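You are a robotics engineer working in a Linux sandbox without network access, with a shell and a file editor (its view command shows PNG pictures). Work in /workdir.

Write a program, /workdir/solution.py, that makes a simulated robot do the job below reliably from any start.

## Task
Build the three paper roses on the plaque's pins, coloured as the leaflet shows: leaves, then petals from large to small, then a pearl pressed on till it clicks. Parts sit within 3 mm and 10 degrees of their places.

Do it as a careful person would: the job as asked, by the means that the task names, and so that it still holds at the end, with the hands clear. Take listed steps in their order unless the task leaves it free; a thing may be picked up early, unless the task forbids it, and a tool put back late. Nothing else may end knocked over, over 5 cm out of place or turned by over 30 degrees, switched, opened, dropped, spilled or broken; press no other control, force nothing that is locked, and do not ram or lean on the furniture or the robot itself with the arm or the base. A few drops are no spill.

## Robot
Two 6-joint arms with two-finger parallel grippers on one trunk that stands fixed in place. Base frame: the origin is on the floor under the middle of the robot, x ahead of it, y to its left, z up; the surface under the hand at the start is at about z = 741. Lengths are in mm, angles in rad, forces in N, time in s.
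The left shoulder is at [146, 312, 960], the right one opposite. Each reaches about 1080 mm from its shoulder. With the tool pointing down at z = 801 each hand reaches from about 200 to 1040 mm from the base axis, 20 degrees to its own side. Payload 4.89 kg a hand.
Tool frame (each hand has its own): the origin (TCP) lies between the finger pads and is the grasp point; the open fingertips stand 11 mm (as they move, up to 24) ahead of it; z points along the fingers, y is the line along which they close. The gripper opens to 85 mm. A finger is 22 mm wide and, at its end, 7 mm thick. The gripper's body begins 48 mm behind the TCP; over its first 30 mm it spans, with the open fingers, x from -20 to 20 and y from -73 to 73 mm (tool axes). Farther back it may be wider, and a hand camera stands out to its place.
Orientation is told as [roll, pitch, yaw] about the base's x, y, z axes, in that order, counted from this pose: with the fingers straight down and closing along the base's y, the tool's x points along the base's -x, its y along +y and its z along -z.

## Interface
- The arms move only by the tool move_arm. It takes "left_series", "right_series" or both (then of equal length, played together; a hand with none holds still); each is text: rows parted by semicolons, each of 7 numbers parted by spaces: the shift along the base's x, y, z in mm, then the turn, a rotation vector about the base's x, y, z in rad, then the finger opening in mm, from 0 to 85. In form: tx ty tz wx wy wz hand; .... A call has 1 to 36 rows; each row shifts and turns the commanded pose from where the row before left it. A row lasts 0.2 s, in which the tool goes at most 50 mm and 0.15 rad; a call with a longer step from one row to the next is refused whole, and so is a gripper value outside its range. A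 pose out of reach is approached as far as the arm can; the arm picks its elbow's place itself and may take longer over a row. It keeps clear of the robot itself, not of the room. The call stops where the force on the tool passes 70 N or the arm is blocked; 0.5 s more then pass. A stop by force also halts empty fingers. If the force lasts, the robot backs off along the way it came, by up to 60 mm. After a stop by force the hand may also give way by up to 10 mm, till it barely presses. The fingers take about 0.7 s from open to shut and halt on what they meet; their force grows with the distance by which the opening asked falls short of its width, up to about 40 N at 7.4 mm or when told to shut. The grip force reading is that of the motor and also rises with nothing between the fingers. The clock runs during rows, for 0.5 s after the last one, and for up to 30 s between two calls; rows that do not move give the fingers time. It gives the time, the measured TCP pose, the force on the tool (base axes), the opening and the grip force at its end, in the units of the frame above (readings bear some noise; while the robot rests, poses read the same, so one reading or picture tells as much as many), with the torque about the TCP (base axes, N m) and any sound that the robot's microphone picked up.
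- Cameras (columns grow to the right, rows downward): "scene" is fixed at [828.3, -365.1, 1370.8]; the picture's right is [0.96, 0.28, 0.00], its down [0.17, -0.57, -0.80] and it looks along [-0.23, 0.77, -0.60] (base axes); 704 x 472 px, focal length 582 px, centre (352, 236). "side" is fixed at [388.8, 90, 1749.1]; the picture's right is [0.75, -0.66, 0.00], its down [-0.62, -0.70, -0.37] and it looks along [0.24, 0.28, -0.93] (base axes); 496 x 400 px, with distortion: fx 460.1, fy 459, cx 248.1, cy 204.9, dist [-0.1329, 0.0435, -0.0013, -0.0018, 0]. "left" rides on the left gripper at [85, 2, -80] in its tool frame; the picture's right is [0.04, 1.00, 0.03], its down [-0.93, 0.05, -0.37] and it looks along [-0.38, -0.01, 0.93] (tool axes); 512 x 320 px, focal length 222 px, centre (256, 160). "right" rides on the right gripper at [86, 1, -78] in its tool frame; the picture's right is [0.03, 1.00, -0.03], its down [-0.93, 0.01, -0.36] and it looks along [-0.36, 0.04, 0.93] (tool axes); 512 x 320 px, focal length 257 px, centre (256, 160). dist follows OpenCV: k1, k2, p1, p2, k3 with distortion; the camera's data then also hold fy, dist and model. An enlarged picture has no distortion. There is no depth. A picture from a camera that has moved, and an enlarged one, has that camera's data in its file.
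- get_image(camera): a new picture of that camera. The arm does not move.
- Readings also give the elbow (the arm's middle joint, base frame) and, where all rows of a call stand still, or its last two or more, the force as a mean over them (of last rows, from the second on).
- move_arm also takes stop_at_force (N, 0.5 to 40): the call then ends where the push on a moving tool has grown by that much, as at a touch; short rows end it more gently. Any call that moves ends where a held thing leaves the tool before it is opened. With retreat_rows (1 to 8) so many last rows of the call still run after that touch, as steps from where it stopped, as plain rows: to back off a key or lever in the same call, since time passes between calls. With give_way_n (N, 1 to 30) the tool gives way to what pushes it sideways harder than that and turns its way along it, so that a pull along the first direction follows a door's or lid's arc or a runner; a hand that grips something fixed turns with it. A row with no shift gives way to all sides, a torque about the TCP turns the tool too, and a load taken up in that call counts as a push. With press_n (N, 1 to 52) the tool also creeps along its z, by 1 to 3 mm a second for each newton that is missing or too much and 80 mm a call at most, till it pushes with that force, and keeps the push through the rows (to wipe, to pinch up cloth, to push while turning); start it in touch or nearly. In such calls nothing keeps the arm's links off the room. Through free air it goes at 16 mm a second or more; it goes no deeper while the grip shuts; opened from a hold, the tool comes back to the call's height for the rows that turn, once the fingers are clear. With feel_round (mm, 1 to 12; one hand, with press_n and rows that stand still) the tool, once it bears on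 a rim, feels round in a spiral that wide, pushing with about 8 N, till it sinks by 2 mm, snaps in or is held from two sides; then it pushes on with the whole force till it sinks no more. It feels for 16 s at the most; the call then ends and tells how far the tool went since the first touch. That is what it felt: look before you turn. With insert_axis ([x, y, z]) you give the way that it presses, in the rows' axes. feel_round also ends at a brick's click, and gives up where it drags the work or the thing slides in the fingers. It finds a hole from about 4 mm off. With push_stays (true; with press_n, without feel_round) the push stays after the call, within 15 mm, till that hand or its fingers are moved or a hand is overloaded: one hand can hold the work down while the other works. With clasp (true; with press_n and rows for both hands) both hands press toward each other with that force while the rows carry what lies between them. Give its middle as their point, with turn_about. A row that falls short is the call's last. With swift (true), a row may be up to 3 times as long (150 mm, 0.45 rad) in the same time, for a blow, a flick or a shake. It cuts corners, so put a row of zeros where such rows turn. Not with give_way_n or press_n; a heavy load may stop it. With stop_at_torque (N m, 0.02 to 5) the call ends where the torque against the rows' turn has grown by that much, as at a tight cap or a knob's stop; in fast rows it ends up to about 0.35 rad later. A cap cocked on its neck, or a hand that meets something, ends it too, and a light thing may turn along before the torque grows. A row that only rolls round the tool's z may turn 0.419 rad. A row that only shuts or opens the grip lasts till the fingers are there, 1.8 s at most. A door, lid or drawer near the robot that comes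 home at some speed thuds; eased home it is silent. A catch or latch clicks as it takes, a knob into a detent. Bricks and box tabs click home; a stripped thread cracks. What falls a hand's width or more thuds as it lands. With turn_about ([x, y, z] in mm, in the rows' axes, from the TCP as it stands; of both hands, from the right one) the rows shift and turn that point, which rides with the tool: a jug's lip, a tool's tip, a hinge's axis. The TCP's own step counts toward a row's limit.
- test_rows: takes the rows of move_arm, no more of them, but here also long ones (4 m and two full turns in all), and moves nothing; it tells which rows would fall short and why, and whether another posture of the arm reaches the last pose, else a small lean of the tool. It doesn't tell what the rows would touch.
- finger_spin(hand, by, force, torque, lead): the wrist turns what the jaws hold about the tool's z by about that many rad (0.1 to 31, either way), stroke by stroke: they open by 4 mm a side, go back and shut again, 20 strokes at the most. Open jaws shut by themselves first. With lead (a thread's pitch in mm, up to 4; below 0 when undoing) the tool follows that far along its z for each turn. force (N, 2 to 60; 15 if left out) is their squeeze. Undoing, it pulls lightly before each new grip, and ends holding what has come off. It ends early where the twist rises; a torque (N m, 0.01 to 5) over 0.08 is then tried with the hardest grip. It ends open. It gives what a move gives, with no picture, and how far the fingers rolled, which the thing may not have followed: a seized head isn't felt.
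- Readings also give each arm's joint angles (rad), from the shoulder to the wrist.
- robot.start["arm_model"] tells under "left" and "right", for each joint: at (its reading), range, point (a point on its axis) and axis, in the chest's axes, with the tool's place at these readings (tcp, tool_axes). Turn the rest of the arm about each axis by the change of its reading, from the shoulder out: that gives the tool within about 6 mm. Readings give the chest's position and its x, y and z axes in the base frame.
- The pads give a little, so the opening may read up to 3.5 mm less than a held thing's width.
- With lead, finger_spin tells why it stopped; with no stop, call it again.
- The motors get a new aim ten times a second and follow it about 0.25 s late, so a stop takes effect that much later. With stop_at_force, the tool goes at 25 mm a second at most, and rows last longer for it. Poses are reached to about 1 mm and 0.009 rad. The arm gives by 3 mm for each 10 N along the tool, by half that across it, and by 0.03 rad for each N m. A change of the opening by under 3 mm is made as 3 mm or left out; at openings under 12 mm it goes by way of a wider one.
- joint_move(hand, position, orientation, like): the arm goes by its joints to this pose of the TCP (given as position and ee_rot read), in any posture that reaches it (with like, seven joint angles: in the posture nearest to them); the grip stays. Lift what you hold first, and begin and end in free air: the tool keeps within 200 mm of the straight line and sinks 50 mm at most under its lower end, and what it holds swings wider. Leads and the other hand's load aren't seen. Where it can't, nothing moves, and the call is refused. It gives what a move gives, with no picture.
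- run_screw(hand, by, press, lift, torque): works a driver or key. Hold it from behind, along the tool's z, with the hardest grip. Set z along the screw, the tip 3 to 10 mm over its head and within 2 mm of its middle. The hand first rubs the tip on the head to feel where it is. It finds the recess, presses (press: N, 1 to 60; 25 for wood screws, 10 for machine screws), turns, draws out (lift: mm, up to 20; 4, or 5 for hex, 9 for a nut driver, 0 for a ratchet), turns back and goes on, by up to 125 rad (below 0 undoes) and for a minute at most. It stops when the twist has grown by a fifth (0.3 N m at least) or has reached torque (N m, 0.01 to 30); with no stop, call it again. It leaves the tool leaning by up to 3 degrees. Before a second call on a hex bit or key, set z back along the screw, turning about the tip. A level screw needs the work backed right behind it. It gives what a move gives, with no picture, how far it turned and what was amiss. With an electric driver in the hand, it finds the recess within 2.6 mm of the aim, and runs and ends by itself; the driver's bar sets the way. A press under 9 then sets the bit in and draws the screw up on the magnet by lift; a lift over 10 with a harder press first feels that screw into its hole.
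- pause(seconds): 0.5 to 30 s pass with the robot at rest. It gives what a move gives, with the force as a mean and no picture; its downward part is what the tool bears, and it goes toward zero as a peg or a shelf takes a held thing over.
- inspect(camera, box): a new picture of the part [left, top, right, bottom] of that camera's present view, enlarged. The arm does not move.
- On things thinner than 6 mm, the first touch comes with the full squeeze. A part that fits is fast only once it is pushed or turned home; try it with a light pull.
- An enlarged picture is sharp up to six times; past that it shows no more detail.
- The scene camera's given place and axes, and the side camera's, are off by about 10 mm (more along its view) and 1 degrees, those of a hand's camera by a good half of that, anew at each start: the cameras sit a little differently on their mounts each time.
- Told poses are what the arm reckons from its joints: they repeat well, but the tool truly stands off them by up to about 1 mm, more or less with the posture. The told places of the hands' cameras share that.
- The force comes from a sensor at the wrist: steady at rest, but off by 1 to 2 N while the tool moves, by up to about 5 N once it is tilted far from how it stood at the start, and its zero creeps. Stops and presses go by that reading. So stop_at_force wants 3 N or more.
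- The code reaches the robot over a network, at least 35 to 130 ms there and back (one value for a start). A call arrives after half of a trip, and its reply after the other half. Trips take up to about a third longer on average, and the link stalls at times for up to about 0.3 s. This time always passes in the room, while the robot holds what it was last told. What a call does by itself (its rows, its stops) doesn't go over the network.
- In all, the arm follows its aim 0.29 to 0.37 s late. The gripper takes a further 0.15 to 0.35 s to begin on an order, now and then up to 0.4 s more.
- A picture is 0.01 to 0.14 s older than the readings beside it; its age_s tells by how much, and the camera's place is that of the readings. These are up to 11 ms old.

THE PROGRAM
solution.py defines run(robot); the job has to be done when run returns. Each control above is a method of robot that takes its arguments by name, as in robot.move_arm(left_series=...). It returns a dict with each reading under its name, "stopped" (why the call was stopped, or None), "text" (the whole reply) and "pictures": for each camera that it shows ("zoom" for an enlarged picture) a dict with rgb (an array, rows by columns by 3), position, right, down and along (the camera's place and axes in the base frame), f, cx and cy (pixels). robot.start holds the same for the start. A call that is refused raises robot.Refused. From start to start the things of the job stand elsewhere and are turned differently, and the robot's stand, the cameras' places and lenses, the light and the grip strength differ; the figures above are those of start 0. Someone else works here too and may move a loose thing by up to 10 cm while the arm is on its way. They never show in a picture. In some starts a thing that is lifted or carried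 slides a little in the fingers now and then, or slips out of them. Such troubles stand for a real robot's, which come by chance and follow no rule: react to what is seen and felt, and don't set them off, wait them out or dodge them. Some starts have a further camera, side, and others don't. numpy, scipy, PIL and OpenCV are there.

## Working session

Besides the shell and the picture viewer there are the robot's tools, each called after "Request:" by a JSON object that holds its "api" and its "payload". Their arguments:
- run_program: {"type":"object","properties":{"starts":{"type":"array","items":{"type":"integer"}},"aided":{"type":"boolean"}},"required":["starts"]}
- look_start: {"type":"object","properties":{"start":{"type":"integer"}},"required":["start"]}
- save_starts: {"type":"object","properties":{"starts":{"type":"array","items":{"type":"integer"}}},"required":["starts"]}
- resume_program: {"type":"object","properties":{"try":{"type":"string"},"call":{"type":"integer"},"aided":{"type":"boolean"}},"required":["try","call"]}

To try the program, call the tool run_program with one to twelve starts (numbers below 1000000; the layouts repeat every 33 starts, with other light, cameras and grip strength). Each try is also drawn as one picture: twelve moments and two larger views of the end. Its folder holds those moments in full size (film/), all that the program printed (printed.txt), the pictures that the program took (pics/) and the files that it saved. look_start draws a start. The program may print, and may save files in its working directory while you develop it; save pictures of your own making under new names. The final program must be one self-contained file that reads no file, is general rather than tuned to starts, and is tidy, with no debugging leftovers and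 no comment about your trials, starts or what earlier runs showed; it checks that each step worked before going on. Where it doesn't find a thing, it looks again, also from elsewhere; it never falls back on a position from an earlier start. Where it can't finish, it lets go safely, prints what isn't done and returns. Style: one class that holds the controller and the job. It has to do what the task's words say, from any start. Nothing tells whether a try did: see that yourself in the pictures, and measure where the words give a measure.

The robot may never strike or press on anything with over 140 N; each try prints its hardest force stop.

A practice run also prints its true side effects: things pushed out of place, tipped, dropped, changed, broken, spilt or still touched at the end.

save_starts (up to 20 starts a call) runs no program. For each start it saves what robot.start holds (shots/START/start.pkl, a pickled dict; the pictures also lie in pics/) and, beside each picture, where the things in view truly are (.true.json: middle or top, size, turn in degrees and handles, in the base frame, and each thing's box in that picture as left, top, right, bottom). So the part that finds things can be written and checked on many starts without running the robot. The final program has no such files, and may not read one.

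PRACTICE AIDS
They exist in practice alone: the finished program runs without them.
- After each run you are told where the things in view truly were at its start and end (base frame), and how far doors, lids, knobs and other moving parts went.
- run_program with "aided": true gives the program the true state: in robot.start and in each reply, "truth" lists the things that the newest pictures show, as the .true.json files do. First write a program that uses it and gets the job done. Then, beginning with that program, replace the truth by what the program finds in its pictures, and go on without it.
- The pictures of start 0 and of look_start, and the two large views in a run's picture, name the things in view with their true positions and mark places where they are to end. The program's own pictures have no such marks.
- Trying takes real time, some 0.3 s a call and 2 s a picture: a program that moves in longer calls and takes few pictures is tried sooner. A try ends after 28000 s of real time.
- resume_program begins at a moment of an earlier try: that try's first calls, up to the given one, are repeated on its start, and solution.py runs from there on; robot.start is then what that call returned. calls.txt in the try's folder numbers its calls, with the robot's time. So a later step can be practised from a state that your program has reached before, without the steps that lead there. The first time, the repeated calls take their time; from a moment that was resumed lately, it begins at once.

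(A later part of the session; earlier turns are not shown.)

Request:
{"api": "run_program", "payload": {"starts": [260449,160592,604410,685261,718196,544650,5926,923657,306031,33980,906699,540895]}}

```text
start 260449: the program ran to its end; ended at 849 s after 617 calls; force stops 0; side effects: none; picture: runs/047_start260449/film.png
truly, at the start (base frame, mm): leaf ring middle [614.0, 613.0, 740.0], turned 58.0 degrees; leaf ring middle [939.0, 284.0, 740.0], turned -127.0 degrees; leaf ring middle [742.0, 189.0, 740.0], turned -103.0 degrees; large petal cup middle [834.0, 367.0, 741.0], turned -134.0 degrees; large petal cup middle [681.0, 118.0, 741.0], turned 105.0 degrees; large petal cup middle [843.0, 457.0, 741.0], turned -166.0 degrees; medium petal cup middle [925.0, 118.0, 741.0], turned -86.0 degrees; medium petal cup middle [609.0, 285.0, 741.0], turned 91.0 degrees; medium petal cup middle [696.0, 574.0, 741.0], turned 55.0 degrees; small petal cup middle [511.0, 334.0, 741.0], turned 53.0 degrees; small petal cup middle [854.0, 601.0, 741.0], turned -116.0 degrees; small petal cup middle [867.0, 192.0, 741.0], turned 179.0 degrees; pearl stud middle [856.0, 531.0, 741.0], turned 49.0 degrees; pearl stud middle [650.0, 441.0, 741.0], turned -48.0 degrees; pearl stud middle [918.0, 402.0, 741.0], turned 73.0 degrees; street lamp middle [689.0, -61.0, 785.0], turned -113.0 degrees
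truly, at the end (base frame, mm): leaf ring middle [764.0, 440.0, 751.0], turned 46.0 degrees; leaf ring middle [750.0, 300.0, 751.0], turned -97.0 degrees; leaf ring middle [757.0, 370.0, 751.0], turned -97.0 degrees; large petal cup middle [763.0, 439.0, 758.0], turned -96.0 degrees; large petal cup middle [757.0, 369.0, 758.0], turned 146.0 degrees; large petal cup middle [749.0, 299.0, 758.0], turned 144.0 degrees; medium petal cup middle [764.0, 440.0, 763.0], turned -23.0 degrees; medium petal cup middle [757.0, 369.0, 763.0], turned 120.0 degrees; medium petal cup middle [750.0, 299.0, 763.0], turned 48.0 degrees; small petal cup middle [764.0, 440.0, 769.0], turned 86.0 degrees; small petal cup middle [757.0, 369.0, 769.0], turned -96.0 degrees; small petal cup middle [750.0, 300.0, 769.0], turned 173.0 degrees; pearl stud middle [750.0, 299.0, 778.0], turned 78.0 degrees; pearl stud middle [764.0, 439.0, 778.0], turned 93.0 degrees; pearl stud middle [757.0, 369.0, 778.0], turned 68.0 degrees; door plaque middle [748.0, 370.0, 755.0], turned -96.0 degrees
all three roses are built

start 160592: the program ran to its end; ended at 879 s after 623 calls; force stops 0; side effects: none; picture: runs/047_start160592/film.png
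truly, at the start (base frame, mm): leaf ring middle [887.0, 535.0, 742.0], turned 165.0 degrees; leaf ring middle [486.0, 214.0, 742.0], turned -62.0 degrees; leaf ring middle [790.0, 92.0, 742.0], turned -5.0 degrees; large petal cup middle [417.0, 392.0, 744.0], turned -121.0 degrees; large petal cup middle [663.0, 494.0, 744.0], turned -134.0 degrees; large petal cup middle [832.0, 292.0, 744.0], turned 16.0 degrees; medium petal cup middle [823.0, 370.0, 744.0], turned -81.0 degrees; medium petal cup middle [720.0, 535.0, 744.0], turned -136.0 degrees; medium petal cup middle [529.0, 330.0, 744.0], turned 91.0 degrees; small petal cup middle [779.0, 476.0, 744.0], turned 70.0 degrees; small petal cup middle [561.0, 419.0, 744.0], turned 53.0 degrees; small petal cup middle [904.0, 243.0, 744.0], turned -113.0 degrees; pearl stud middle [823.0, 176.0, 744.0], turned 172.0 degrees; pearl stud middle [522.0, 92.0, 744.0], turned -61.0 degrees; pearl stud middle [639.0, 142.0, 744.0], turned -75.0 degrees; short shop wall middle [648.0, -37.0, 779.0], turned -91.0 degrees
truly, at the end (base frame, mm): leaf ring middle [693.0, 400.0, 754.0], turned -162.0 degrees; leaf ring middle [692.0, 329.0, 754.0], turned -90.0 degrees; leaf ring middle [691.0, 258.0, 754.0], turned 51.0 degrees; large petal cup middle [693.0, 400.0, 761.0], turned -91.0 degrees; large petal cup middle [692.0, 329.0, 761.0], turned -150.0 degrees; large petal cup middle [691.0, 258.0, 761.0], turned 32.0 degrees; medium petal cup middle [693.0, 400.0, 766.0], turned -18.0 degrees; medium petal cup middle [692.0, 329.0, 766.0], turned -162.0 degrees; medium petal cup middle [691.0, 258.0, 766.0], turned 124.0 degrees; small petal cup middle [693.0, 400.0, 772.0], turned 89.0 degrees; small petal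 cup middle [692.0, 329.0, 772.0], turned 88.0 degrees; small petal cup middle [691.0, 258.0, 772.0], turned -91.0 degrees; pearl stud middle [693.0, 400.0, 781.0], turned 48.0 degrees; pearl stud middle [691.0, 258.0, 781.0], turned 72.0 degrees; pearl stud middle [692.0, 329.0, 781.0], turned -40.0 degrees; door plaque middle [683.0, 329.0, 758.0], turned -91.0 degrees
all three roses are built

start 604410: the program ran to its end; ended at 802 s after 591 calls; force stops 0; side effects: none; picture: runs/047_start604410/film.png
truly, at the start (base frame, mm): leaf ring middle [893.0, 406.0, 753.0], turned -53.0 degrees; leaf ring middle [665.0, 495.0, 753.0], turned 15.0 degrees; leaf ring middle [634.0, 221.0, 753.0], turned 35.0 degrees; large petal cup middle [778.0, 92.0, 754.0], turned 61.0 degrees; large petal cup middle [674.0, 74.0, 754.0], turned -91.0 degrees; large petal cup middle [881.0, 233.0, 754.0], turned 109.0 degrees; medium petal cup middle [599.0, 54.0, 755.0], turned 168.0 degrees; medium petal cup middle [960.0, 203.0, 755.0], turned 92.0 degrees; medium petal cup middle [876.0, 502.0, 755.0], turned 50.0 degrees; small petal cup middle [966.0, 324.0, 755.0], turned -72.0 degrees; small petal cup middle [803.0, 502.0, 755.0], turned 107.0 degrees; small petal cup middle [950.0, 412.0, 755.0], turned -139.0 degrees; pearl stud middle [941.0, 131.0, 755.0], turned 8.0 degrees; pearl stud middle [615.0, 343.0, 755.0], turned 26.0 degrees; pearl stud middle [549.0, 64.0, 755.0], turned 70.0 degrees; shop sign middle [673.0, -89.0, 772.0], turned -70.0 degrees
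truly, at the end (base frame, mm): leaf ring middle [760.0, 341.0, 764.0], turned -19.0 degrees; leaf ring middle [757.0, 196.0, 764.0], turned -19.0 degrees; leaf ring middle [758.0, 267.0, 764.0], turned 53.0 degrees; large petal cup middle [760.0, 340.0, 772.0], turned 88.0 degrees; large petal cup middle [759.0, 268.0, 772.0], turned -29.0 degrees; large petal cup middle [758.0, 195.0, 772.0], turned 150.0 degrees; medium petal cup middle [759.0, 341.0, 778.0], turned 128.0 degrees; medium petal cup middle [758.0, 268.0, 778.0], turned 127.0 degrees; medium petal cup middle [757.0, 195.0, 778.0], turned 53.0 degrees; small petal cup middle [760.0, 340.0, 783.0], turned -91.0 degrees; small petal cup middle [758.0, 268.0, 783.0], turned 89.0 degrees; small petal cup middle [757.0, 195.0, 783.0], turned 179.0 degrees; pearl stud middle [758.0, 268.0, 793.0], turned 94.0 degrees; pearl stud middle [759.0, 340.0, 793.0], turned 60.0 degrees; pearl stud middle [757.0, 195.0, 793.0], turned 71.0 degrees; door plaque middle [749.0, 268.0, 769.0], turned -91.0 degrees
all three roses are built

start 685261: the program ran to its end; ended at 949 s after 646 calls; force stops 0; side effects: none; picture: runs/047_start685261/film.png
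truly, at the start (base frame, mm): leaf ring middle [1013.0, 319.0, 735.0], turned 80.0 degrees; leaf ring middle [975.0, 113.0, 735.0], turned -137.0 degrees; leaf ring middle [893.0, 62.0, 735.0], turned 19.0 degrees; large petal cup middle [787.0, 325.0, 737.0], turned 6.0 degrees; large petal cup middle [860.0, 276.0, 737.0], turned 55.0 degrees; large petal cup middle [597.0, -4.0, 737.0], turned 6.0 degrees; medium petal cup middle [900.0, -83.0, 737.0], turned -172.0 degrees; medium petal cup middle [901.0, 339.0, 737.0], turned 119.0 degrees; medium petal cup middle [928.0, 179.0, 737.0], turned -147.0 degrees; small petal cup middle [612.0, 262.0, 737.0], turned 178.0 degrees; small petal cup middle [867.0, -37.0, 737.0], turned 28.0 degrees; small petal cup middle [647.0, 175.0, 737.0], turned -107.0 degrees; pearl stud middle [907.0, -142.0, 737.0], turned 161.0 degrees; pearl stud middle [1024.0, 213.0, 737.0], turned -120.0 degrees; pearl stud middle [740.0, -45.0, 737.0], turned 151.0 degrees; street lamp middle [633.0, -203.0, 782.0], turned -139.0 degrees
truly, at the end (base frame, mm): leaf ring middle [738.0, 52.0, 747.0], turned 113.0 degrees; leaf ring middle [753.0, 123.0, 747.0], turned -103.0 degrees; leaf ring middle [769.0, 194.0, 747.0], turned 41.0 degrees; large petal cup middle [770.0, 193.0, 754.0], turned 18.0 degrees; large petal cup middle [754.0, 123.0, 754.0], turned 77.0 degrees; large petal cup middle [738.0, 52.0, 754.0], turned 16.0 degrees; medium petal cup middle [770.0, 194.0, 760.0], turned -103.0 degrees; medium petal cup middle [754.0, 122.0, 760.0], turned 113.0 degrees; medium petal cup middle [738.0, 52.0, 760.0], turned -174.0 degrees; small petal cup middle [770.0, 194.0, 766.0], turned 167.0 degrees; small petal cup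 middle [754.0, 123.0, 766.0], turned 77.0 degrees; small petal cup middle [738.0, 52.0, 766.0], turned -103.0 degrees; pearl stud middle [738.0, 52.0, 775.0], turned 123.0 degrees; pearl stud middle [754.0, 123.0, 775.0], turned 123.0 degrees; pearl stud middle [770.0, 194.0, 775.0], turned 89.0 degrees; door plaque middle [744.0, 125.0, 752.0], turned -103.0 degrees
all three roses are built

start 718196: the program ran to its end; ended at 917 s after 645 calls; force stops 0; side effects: none; picture: runs/047_start718196/film.png
truly, at the start (base frame, mm): leaf ring middle [749.0, -69.0, 735.0], turned 142.0 degrees; leaf ring middle [907.0, 327.0, 735.0], turned -9.0 degrees; leaf ring middle [863.0, -161.0, 735.0], turned 74.0 degrees; large petal cup middle [875.0, 164.0, 736.0], turned -132.0 degrees; large petal cup middle [519.0, 90.0, 736.0], turned 117.0 degrees; large petal cup middle [780.0, 430.0, 736.0], turned 15.0 degrees; medium petal cup middle [570.0, 367.0, 736.0], turned 91.0 degrees; medium petal cup middle [609.0, 130.0, 736.0], turned 135.0 degrees; medium petal cup middle [669.0, 360.0, 736.0], turned -118.0 degrees; small petal cup middle [812.0, 232.0, 737.0], turned 91.0 degrees; small petal cup middle [771.0, 324.0, 737.0], turned 7.0 degrees; small petal cup middle [937.0, 179.0, 737.0], turned 73.0 degrees; pearl stud middle [920.0, 6.0, 736.0], turned 12.0 degrees; pearl stud middle [623.0, 67.0, 736.0], turned -85.0 degrees; pearl stud middle [791.0, -38.0, 736.0], turned 54.0 degrees; short shop wall middle [650.0, -177.0, 778.0], turned -103.0 degrees
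truly, at the end (base frame, mm): leaf ring middle [729.0, 167.0, 746.0], turned -174.0 degrees; leaf ring middle [745.0, 237.0, 746.0], turned -31.0 degrees; leaf ring middle [712.0, 96.0, 746.0], turned 112.0 degrees; large petal cup middle [745.0, 237.0, 753.0], turned -103.0 degrees; large petal cup middle [730.0, 167.0, 753.0], turned 137.0 degrees; large petal cup middle [712.0, 96.0, 753.0], turned 15.0 degrees; medium petal cup middle [745.0, 236.0, 759.0], turned 114.0 degrees; medium petal cup middle [729.0, 167.0, 759.0], turned -174.0 degrees; medium petal cup middle [713.0, 96.0, 759.0], turned -103.0 degrees; small petal cup middle [746.0, 237.0, 765.0], turned 78.0 degrees; small petal cup middle [729.0, 167.0, 765.0], turned -13.0 degrees; small petal cup middle [713.0, 96.0, 765.0], turned 76.0 degrees; pearl stud middle [713.0, 96.0, 774.0], turned 87.0 degrees; pearl stud middle [745.0, 237.0, 774.0], turned 33.0 degrees; pearl stud middle [729.0, 166.0, 774.0], turned 67.0 degrees; door plaque middle [720.0, 169.0, 751.0], turned -103.0 degrees
trouble: the part is no longer where it was seen
trouble: the pearl does not click
all three roses are built

start 544650: the program ran to its end; ended at 941 s after 612 calls; force stops 0; side effects: none; picture: runs/047_start544650/film.png
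truly, at the start (base frame, mm): leaf ring middle [826.0, 487.0, 739.0], turned -86.0 degrees; leaf ring middle [905.0, 704.0, 739.0], turned 46.0 degrees; leaf ring middle [926.0, 504.0, 739.0], turned -152.0 degrees; large petal cup middle [541.0, 651.0, 740.0], turned -112.0 degrees; large petal cup middle [815.0, 250.0, 740.0], turned -62.0 degrees; large petal cup middle [804.0, 332.0, 740.0], turned 158.0 degrees; medium petal cup middle [508.0, 411.0, 740.0], turned -103.0 degrees; medium petal cup middle [838.0, 663.0, 740.0], turned 51.0 degrees; medium petal cup middle [913.0, 315.0, 740.0], turned -11.0 degrees; small petal cup middle [476.0, 295.0, 741.0], turned -117.0 degrees; small petal cup middle [760.0, 598.0, 741.0], turned 131.0 degrees; small petal cup middle [674.0, 670.0, 741.0], turned -99.0 degrees; pearl stud middle [712.0, 258.0, 740.0], turned -167.0 degrees; pearl stud middle [548.0, 573.0, 740.0], turned -61.0 degrees; pearl stud middle [886.0, 630.0, 740.0], turned -11.0 degrees; street lamp middle [737.0, 14.0, 782.0], turned -73.0 degrees
truly, at the end (base frame, mm): leaf ring middle [691.0, 536.0, 750.0], turned -85.0 degrees; leaf ring middle [705.0, 395.0, 750.0], turned 60.0 degrees; leaf ring middle [698.0, 465.0, 750.0], turned -156.0 degrees; large petal cup middle [692.0, 535.0, 757.0], turned -83.0 degrees; large petal cup middle [698.0, 466.0, 757.0], turned -24.0 degrees; large petal cup middle [704.0, 395.0, 757.0], turned 156.0 degrees; medium petal cup middle [691.0, 535.0, 763.0], turned -84.0 degrees; medium petal cup middle [698.0, 465.0, 763.0], turned -11.0 degrees; medium petal cup middle [705.0, 394.0, 763.0], turned -14.0 degrees; small petal cup middle [691.0, 535.0, 769.0], turned -84.0 degrees; small petal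 cup middle [698.0, 465.0, 769.0], turned -175.0 degrees; small petal cup middle [705.0, 395.0, 769.0], turned -85.0 degrees; pearl stud middle [698.0, 465.0, 777.0], turned 71.0 degrees; pearl stud middle [691.0, 536.0, 777.0], turned 65.0 degrees; pearl stud middle [705.0, 395.0, 777.0], turned 56.0 degrees; door plaque middle [689.0, 464.0, 755.0], turned -84.0 degrees
all three roses are built

start 5926: the program ran to its end; ended at 955 s after 678 calls; force stops 0; side effects: none; picture: runs/047_start5926/film.png
truly, at the start (base frame, mm): leaf ring middle [956.0, 360.0, 740.0], turned -8.0 degrees; leaf ring middle [918.0, -119.0, 740.0], turned 67.0 degrees; leaf ring middle [578.0, 0.0, 740.0], turned 13.0 degrees; large petal cup middle [800.0, 323.0, 742.0], turned 66.0 degrees; large petal cup middle [947.0, 270.0, 742.0], turned -179.0 degrees; large petal cup middle [669.0, 132.0, 742.0], turned 98.0 degrees; medium petal cup middle [654.0, 20.0, 742.0], turned 32.0 degrees; medium petal cup middle [959.0, -37.0, 742.0], turned 50.0 degrees; medium petal cup middle [791.0, -92.0, 742.0], turned 129.0 degrees; small petal cup middle [872.0, 327.0, 742.0], turned -106.0 degrees; small petal cup middle [568.0, 71.0, 742.0], turned -57.0 degrees; small petal cup middle [875.0, 61.0, 742.0], turned 84.0 degrees; pearl stud middle [979.0, 134.0, 742.0], turned 128.0 degrees; pearl stud middle [1042.0, 223.0, 742.0], turned -115.0 degrees; pearl stud middle [920.0, 166.0, 742.0], turned -15.0 degrees; shop sign middle [733.0, -198.0, 757.0], turned -118.0 degrees
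truly, at the end (base frame, mm): leaf ring middle [835.0, 220.0, 752.0], turned -31.0 degrees; leaf ring middle [802.0, 77.0, 752.0], turned 36.0 degrees; leaf ring middle [819.0, 149.0, 752.0], turned 39.0 degrees; large petal cup middle [836.0, 220.0, 759.0], turned 77.0 degrees; large petal cup middle [819.0, 148.0, 759.0], turned -162.0 degrees; large petal cup middle [802.0, 77.0, 759.0], turned 79.0 degrees; medium petal cup middle [836.0, 220.0, 765.0], turned 43.0 degrees; medium petal cup middle [819.0, 149.0, 765.0], turned 117.0 degrees; medium petal cup middle [802.0, 78.0, 765.0], turned -175.0 degrees; small petal cup middle [836.0, 220.0, 771.0], turned -103.0 degrees; small petal cup middle [819.0, 149.0, 771.0], turned -105.0 degrees; small petal cup middle [802.0, 78.0, 771.0], turned 167.0 degrees; pearl stud middle [819.0, 149.0, 780.0], turned 81.0 degrees; pearl stud middle [802.0, 77.0, 780.0], turned 57.0 degrees; pearl stud middle [836.0, 220.0, 780.0], turned 49.0 degrees; door plaque middle [810.0, 151.0, 757.0], turned -103.0 degrees
trouble: the part is no longer where it was seen
all three roses are built

start 923657: the program ran to its end; ended at 977 s after 648 calls; force stops 0; side effects: none; picture: runs/047_start923657/film.png
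truly, at the start (base frame, mm): leaf ring middle [760.0, 323.0, 736.0], turned 99.0 degrees; leaf ring middle [628.0, 302.0, 736.0], turned -96.0 degrees; leaf ring middle [889.0, -149.0, 736.0], turned 63.0 degrees; large petal cup middle [509.0, -21.0, 738.0], turned -90.0 degrees; large petal cup middle [785.0, -31.0, 738.0], turned -134.0 degrees; large petal cup middle [509.0, 275.0, 738.0], turned -117.0 degrees; medium petal cup middle [903.0, 86.0, 738.0], turned 107.0 degrees; medium petal cup middle [897.0, 332.0, 738.0], turned 129.0 degrees; medium petal cup middle [861.0, 288.0, 738.0], turned -168.0 degrees; small petal cup middle [867.0, 208.0, 738.0], turned -136.0 degrees; small petal cup middle [682.0, -79.0, 738.0], turned -30.0 degrees; small petal cup middle [623.0, 124.0, 738.0], turned -71.0 degrees; pearl stud middle [856.0, 392.0, 738.0], turned -18.0 degrees; pearl stud middle [1038.0, 264.0, 738.0], turned 58.0 degrees; pearl stud middle [905.0, -33.0, 738.0], turned 64.0 degrees; short shop wall middle [682.0, -178.0, 777.0], turned -86.0 degrees
truly, at the end (base frame, mm): leaf ring middle [777.0, 232.0, 748.0], turned 114.0 degrees; leaf ring middle [762.0, 160.0, 748.0], turned -95.0 degrees; leaf ring middle [747.0, 87.0, 748.0], turned 114.0 degrees; large petal cup middle [777.0, 232.0, 755.0], turned -101.0 degrees; large petal cup middle [762.0, 159.0, 755.0], turned -120.0 degrees; large petal cup middle [747.0, 87.0, 755.0], turned -104.0 degrees; medium petal cup middle [777.0, 232.0, 761.0], turned 116.0 degrees; medium petal cup middle [762.0, 159.0, 761.0], turned -172.0 degrees; medium petal cup middle [747.0, 87.0, 761.0], turned -173.0 degrees; small petal cup middle [777.0, 233.0, 767.0], turned -101.0 degrees;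 small petal cup middle [762.0, 159.0, 767.0], turned -11.0 degrees; small petal cup middle [748.0, 87.0, 767.0], turned -101.0 degrees; pearl stud middle [777.0, 232.0, 777.0], turned 81.0 degrees; pearl stud middle [747.0, 87.0, 777.0], turned 102.0 degrees; pearl stud middle [762.0, 159.0, 777.0], turned 93.0 degrees; door plaque middle [752.0, 161.0, 753.0], turned -101.0 degrees
all three roses are built

start 306031: the program ran to its end; ended at 911 s after 611 calls; force stops 0; side effects: none; picture: runs/047_start306031/film.png
truly, at the start (base frame, mm): leaf ring middle [720.0, 518.0, 742.0], turned 71.0 degrees; leaf ring middle [544.0, 546.0, 742.0], turned 175.0 degrees; leaf ring middle [432.0, 463.0, 742.0], turned 75.0 degrees; large petal cup middle [805.0, 238.0, 744.0], turned -161.0 degrees; large petal cup middle [364.0, 190.0, 744.0], turned 29.0 degrees; large petal cup middle [711.0, 270.0, 744.0], turned 179.0 degrees; medium petal cup middle [449.0, 203.0, 744.0], turned 78.0 degrees; medium petal cup middle [665.0, 402.0, 744.0], turned 82.0 degrees; medium petal cup middle [619.0, 242.0, 744.0], turned 88.0 degrees; small petal cup middle [388.0, 610.0, 744.0], turned -113.0 degrees; small petal cup middle [368.0, 370.0, 744.0], turned 5.0 degrees; small petal cup middle [494.0, 361.0, 744.0], turned 126.0 degrees; pearl stud middle [816.0, 389.0, 744.0], turned -93.0 degrees; pearl stud middle [557.0, 210.0, 744.0], turned 93.0 degrees; pearl stud middle [644.0, 482.0, 744.0], turned 96.0 degrees; street lamp middle [586.0, 62.0, 786.0], turned -113.0 degrees
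truly, at the end (base frame, mm): leaf ring middle [594.0, 315.0, 754.0], turned 63.0 degrees; leaf ring middle [575.0, 465.0, 754.0], turned -152.0 degrees; leaf ring middle [585.0, 391.0, 754.0], turned 63.0 degrees; large petal cup middle [574.0, 465.0, 762.0], turned -82.0 degrees; large petal cup middle [584.0, 391.0, 762.0], turned 38.0 degrees; large petal cup middle [594.0, 315.0, 762.0], turned -142.0 degrees; medium petal cup middle [575.0, 466.0, 768.0], turned 134.0 degrees; medium petal cup middle [584.0, 390.0, 768.0], turned 61.0 degrees; medium petal cup middle [594.0, 316.0, 768.0], turned 60.0 degrees; small petal cup middle [575.0, 465.0, 774.0], turned -83.0 degrees; small petal cup middle [584.0, 391.0, 774.0], turned 7.0 degrees; small petal cup middle [594.0, 316.0, 774.0], turned 94.0 degrees; pearl stud middle [594.0, 316.0, 784.0], turned 64.0 degrees; pearl stud middle [584.0, 390.0, 784.0], turned 77.0 degrees; pearl stud middle [575.0, 465.0, 784.0], turned 73.0 degrees; door plaque middle [575.0, 389.0, 760.0], turned -83.0 degrees
trouble: the part is no longer where it was seen
all three roses are built

start 33980: the program ran to its end; ended at 891 s after 604 calls; force stops 0; side effects: none; picture: runs/047_start33980/film.png
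truly, at the start (base frame, mm): leaf ring middle [940.0, 214.0, 736.0], turned -65.0 degrees; leaf ring middle [564.0, 174.0, 736.0], turned -170.0 degrees; leaf ring middle [734.0, 61.0, 736.0], turned 153.0 degrees; large petal cup middle [686.0, 421.0, 738.0], turned -23.0 degrees; large petal cup middle [965.0, 407.0, 738.0], turned -50.0 degrees; large petal cup middle [866.0, 139.0, 738.0], turned 111.0 degrees; medium petal cup middle [929.0, 135.0, 738.0], turned -158.0 degrees; medium petal cup middle [839.0, 436.0, 738.0], turned -62.0 degrees; medium petal cup middle [875.0, 363.0, 738.0], turned 1.0 degrees; small petal cup middle [635.0, 307.0, 738.0], turned -25.0 degrees; small petal cup middle [551.0, 296.0, 738.0], turned -102.0 degrees; small petal cup middle [837.0, 264.0, 738.0], turned -17.0 degrees; pearl stud middle [879.0, -38.0, 738.0], turned -70.0 degrees; pearl stud middle [621.0, 68.0, 738.0], turned 167.0 degrees; pearl stud middle [753.0, -3.0, 738.0], turned -177.0 degrees; street lamp middle [659.0, -169.0, 782.0], turned -113.0 degrees
truly, at the end (base frame, mm): leaf ring middle [747.0, 316.0, 748.0], turned -23.0 degrees; leaf ring middle [729.0, 174.0, 748.0], turned -169.0 degrees; leaf ring middle [738.0, 245.0, 748.0], turned -170.0 degrees; large petal cup middle [746.0, 316.0, 755.0], turned -37.0 degrees; large petal cup middle [738.0, 245.0, 755.0], turned -38.0 degrees; large petal cup middle [728.0, 174.0, 755.0], turned 139.0 degrees; medium petal cup middle [747.0, 316.0, 760.0], turned -97.0 degrees; medium petal cup middle [738.0, 245.0, 760.0], turned -97.0 degrees; medium petal cup middle [729.0, 175.0, 760.0], turned -29.0 degrees; small petal cup middle [747.0, 316.0, 766.0], turned -6.0 degrees; small petal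 cup middle [738.0, 245.0, 766.0], turned -99.0 degrees; small petal cup middle [729.0, 175.0, 766.0], turned -5.0 degrees; pearl stud middle [729.0, 174.0, 775.0], turned 70.0 degrees; pearl stud middle [747.0, 316.0, 775.0], turned 70.0 degrees; pearl stud middle [738.0, 245.0, 775.0], turned 67.0 degrees; door plaque middle [729.0, 246.0, 752.0], turned -97.0 degrees
all three roses are built

start 906699: the program ran to its end; ended at 926 s after 632 calls; force stops 0; side effects: none; picture: runs/047_start906699/film.png
truly, at the start (base frame, mm): leaf ring middle [515.0, 321.0, 736.0], turned 177.0 degrees; leaf ring middle [785.0, 724.0, 736.0], turned 115.0 degrees; leaf ring middle [390.0, 583.0, 736.0], turned 79.0 degrees; large petal cup middle [699.0, 466.0, 737.0], turned -8.0 degrees; large petal cup middle [452.0, 165.0, 737.0], turned 11.0 degrees; large petal cup middle [598.0, 690.0, 737.0], turned -4.0 degrees; medium petal cup middle [674.0, 315.0, 738.0], turned -63.0 degrees; medium petal cup middle [448.0, 441.0, 738.0], turned 163.0 degrees; medium petal cup middle [719.0, 690.0, 738.0], turned 28.0 degrees; small petal cup middle [714.0, 549.0, 738.0], turned -91.0 degrees; small petal cup middle [783.0, 496.0, 738.0], turned 178.0 degrees; small petal cup middle [751.0, 635.0, 738.0], turned -168.0 degrees; pearl stud middle [829.0, 335.0, 738.0], turned 15.0 degrees; pearl stud middle [746.0, 240.0, 738.0], turned -126.0 degrees; pearl stud middle [445.0, 630.0, 738.0], turned 32.0 degrees; street lamp middle [644.0, 14.0, 781.0], turned -83.0 degrees
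truly, at the end (base frame, mm): leaf ring middle [610.0, 472.0, 748.0], turned -158.0 degrees; leaf ring middle [619.0, 398.0, 748.0], turned 134.0 degrees; leaf ring middle [600.0, 547.0, 748.0], turned 61.0 degrees; large petal cup middle [599.0, 547.0, 755.0], turned -26.0 degrees; large petal cup middle [610.0, 473.0, 755.0], turned 34.0 degrees; large petal cup middle [619.0, 397.0, 755.0], turned -23.0 degrees; medium petal cup middle [600.0, 547.0, 761.0], turned -79.0 degrees; medium petal cup middle [610.0, 472.0, 761.0], turned 135.0 degrees; medium petal cup middle [619.0, 397.0, 761.0], turned 62.0 degrees; small petal cup middle [600.0, 547.0, 768.0], turned -84.0 degrees; small petal cup middle [610.0, 472.0, 768.0], turned -173.0 degrees; small petal cup middle [619.0, 398.0, 768.0], turned -173.0 degrees; pearl stud middle [609.0, 472.0, 777.0], turned -157.0 degrees; pearl stud middle [619.0, 398.0, 777.0], turned 73.0 degrees; pearl stud middle [599.0, 547.0, 777.0], turned 50.0 degrees; door plaque middle [599.0, 471.0, 753.0], turned -83.0 degrees
trouble: the part is not in the fingers
all three roses are built

start 540895: the program ran to its end; ended at 857 s after 601 calls; force stops 0; side effects: none; picture: runs/047_start540895/film.png
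truly, at the start (base frame, mm): leaf ring middle [768.0, 527.0, 751.0], turned 173.0 degrees; leaf ring middle [504.0, 583.0, 751.0], turned -81.0 degrees; leaf ring middle [862.0, 238.0, 751.0], turned 21.0 degrees; large petal cup middle [542.0, 360.0, 753.0], turned -71.0 degrees; large petal cup middle [895.0, 533.0, 753.0], turned 141.0 degrees; large petal cup middle [833.0, 657.0, 753.0], turned -174.0 degrees; medium petal cup middle [798.0, 312.0, 753.0], turned -120.0 degrees; medium petal cup middle [555.0, 427.0, 753.0], turned 23.0 degrees; medium petal cup middle [877.0, 438.0, 753.0], turned 57.0 degrees; small petal cup middle [604.0, 95.0, 753.0], turned -107.0 degrees; small petal cup middle [765.0, 472.0, 753.0], turned 17.0 degrees; small petal cup middle [567.0, 274.0, 753.0], turned -100.0 degrees; pearl stud middle [607.0, 375.0, 753.0], turned -54.0 degrees; pearl stud middle [815.0, 390.0, 753.0], turned 2.0 degrees; pearl stud middle [743.0, 202.0, 753.0], turned -165.0 degrees; street lamp middle [735.0, 87.0, 792.0], turned -134.0 degrees
truly, at the end (base frame, mm): leaf ring middle [685.0, 499.0, 763.0], turned -157.0 degrees; leaf ring middle [691.0, 424.0, 763.0], turned -85.0 degrees; leaf ring middle [697.0, 350.0, 763.0], turned 58.0 degrees; large petal cup middle [684.0, 499.0, 771.0], turned -84.0 degrees; large petal cup middle [690.0, 424.0, 771.0], turned 153.0 degrees; large petal cup middle [697.0, 350.0, 771.0], turned -145.0 degrees; medium petal cup middle [685.0, 499.0, 777.0], turned -83.0 degrees; medium petal cup middle [691.0, 423.0, 777.0], turned 59.0 degrees; medium petal cup middle [697.0, 349.0, 777.0], turned 60.0 degrees; small petal cup middle [685.0, 498.0, 783.0], turned -85.0 degrees; small petal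 cup middle [691.0, 424.0, 783.0], turned 2.0 degrees; small petal cup middle [697.0, 350.0, 783.0], turned -85.0 degrees; pearl stud middle [685.0, 498.0, 792.0], turned 66.0 degrees; pearl stud middle [691.0, 424.0, 792.0], turned 92.0 degrees; pearl stud middle [697.0, 350.0, 792.0], turned 91.0 degrees; door plaque middle [681.0, 423.0, 768.0], turned -85.0 degrees
all three roses are built
```

View /workdir/runs/047_start923657/film.png

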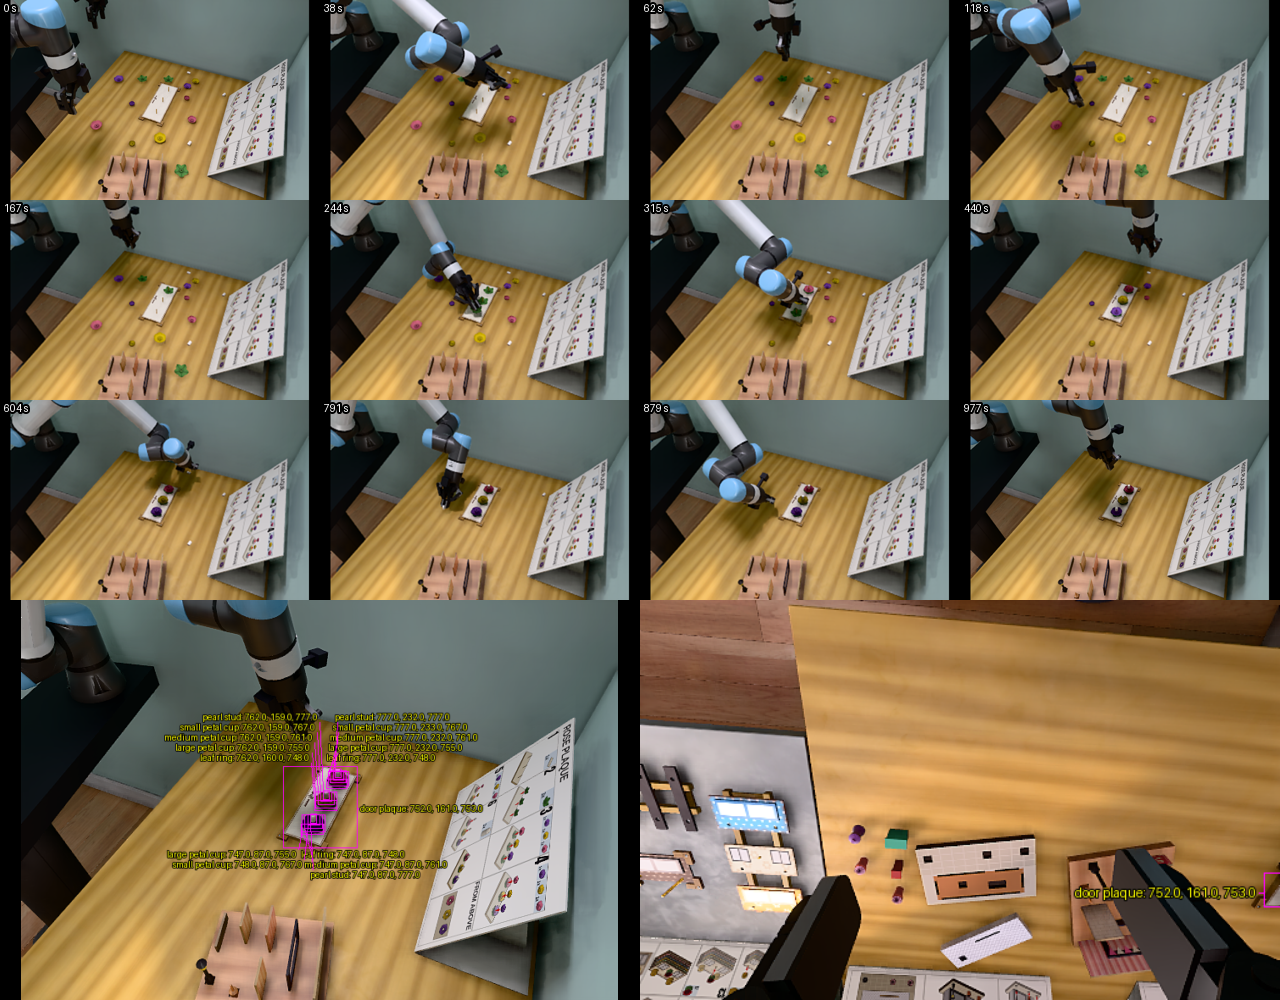

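```bash
cd /workdir && ls runs/047_start923657 runs/047_start923657/film; ls runs/047_start923657/pics | wc -l; head -30 runs/047_start923657/calls.txt | cut -c1-200; ls src dev; wc -l src/*.py
```

```text
runs/047_start923657:
calls.txt
film
film.png
pics
printed.txt
solution.py

runs/047_start923657/film:
00_0s.png
01_38s.png
02_62s.png
03_118s.png
04_167s.png
05_244s.png
06_315s.png
07_440s.png
08_604s.png
09_791s.png
10_879s.png
11_977s.png
384
1 2.7 s move_arm
2 2.8 s get_image
3 3.2 s get_image
4 4.4 s get_image
5 8.2 s move_arm
6 10.0 s move_arm
7 10.1 s inspect
8 10.2 s inspect
9 11.9 s move_arm
10 12.0 s inspect
11 12.1 s inspect
12 14.0 s move_arm
13 14.1 s inspect
14 16.8 s move_arm
15 16.9 s inspect
16 17.0 s inspect
17 17.1 s inspect
18 20.7 s move_arm
19 20.8 s inspect
20 21.0 s inspect
21 21.1 s inspect
22 24.2 s move_arm
23 24.3 s inspect
24 24.5 s inspect
25 24.6 s inspect
26 24.8 s inspect
27 28.2 s move_arm
28 32.6 s move_arm
29 34.1 s move_arm
30 36.6 s move_arm
dev:
base.py
build.py
chk.py
ed.py
final_v1.py
final_v2.py
final_v3.py
final_v4.py
final_v5.py
ld.py
mont.py
pd.py
pd2.py
ph.py
pk.py
reach.py
rec.py
replay.py
resume.py
roses.py
sc.py
show.py
sl.py
sp.py
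sp2.py
stats.py
t_collect.py
t_feas.py
t_wall.py
tr.py
trace.py
x_cup.py
x_drop.py
x_leaf.py
x_off.py
x_rel.py

src:
a_head.py
b_geometry.py
c_motion.py
d_pictures.py
e_calib.py
e_room.py
f_parts.py
g_handling.py
h_job.py
  110 src/a_head.py
  183 src/b_geometry.py
  108 src/c_motion.py
  129 src/d_pictures.py
  113 src/e_calib.py
  246 src/e_room.py
  218 src/f_parts.py
  318 src/g_handling.py
  121 src/h_job.py
 1546 total
```

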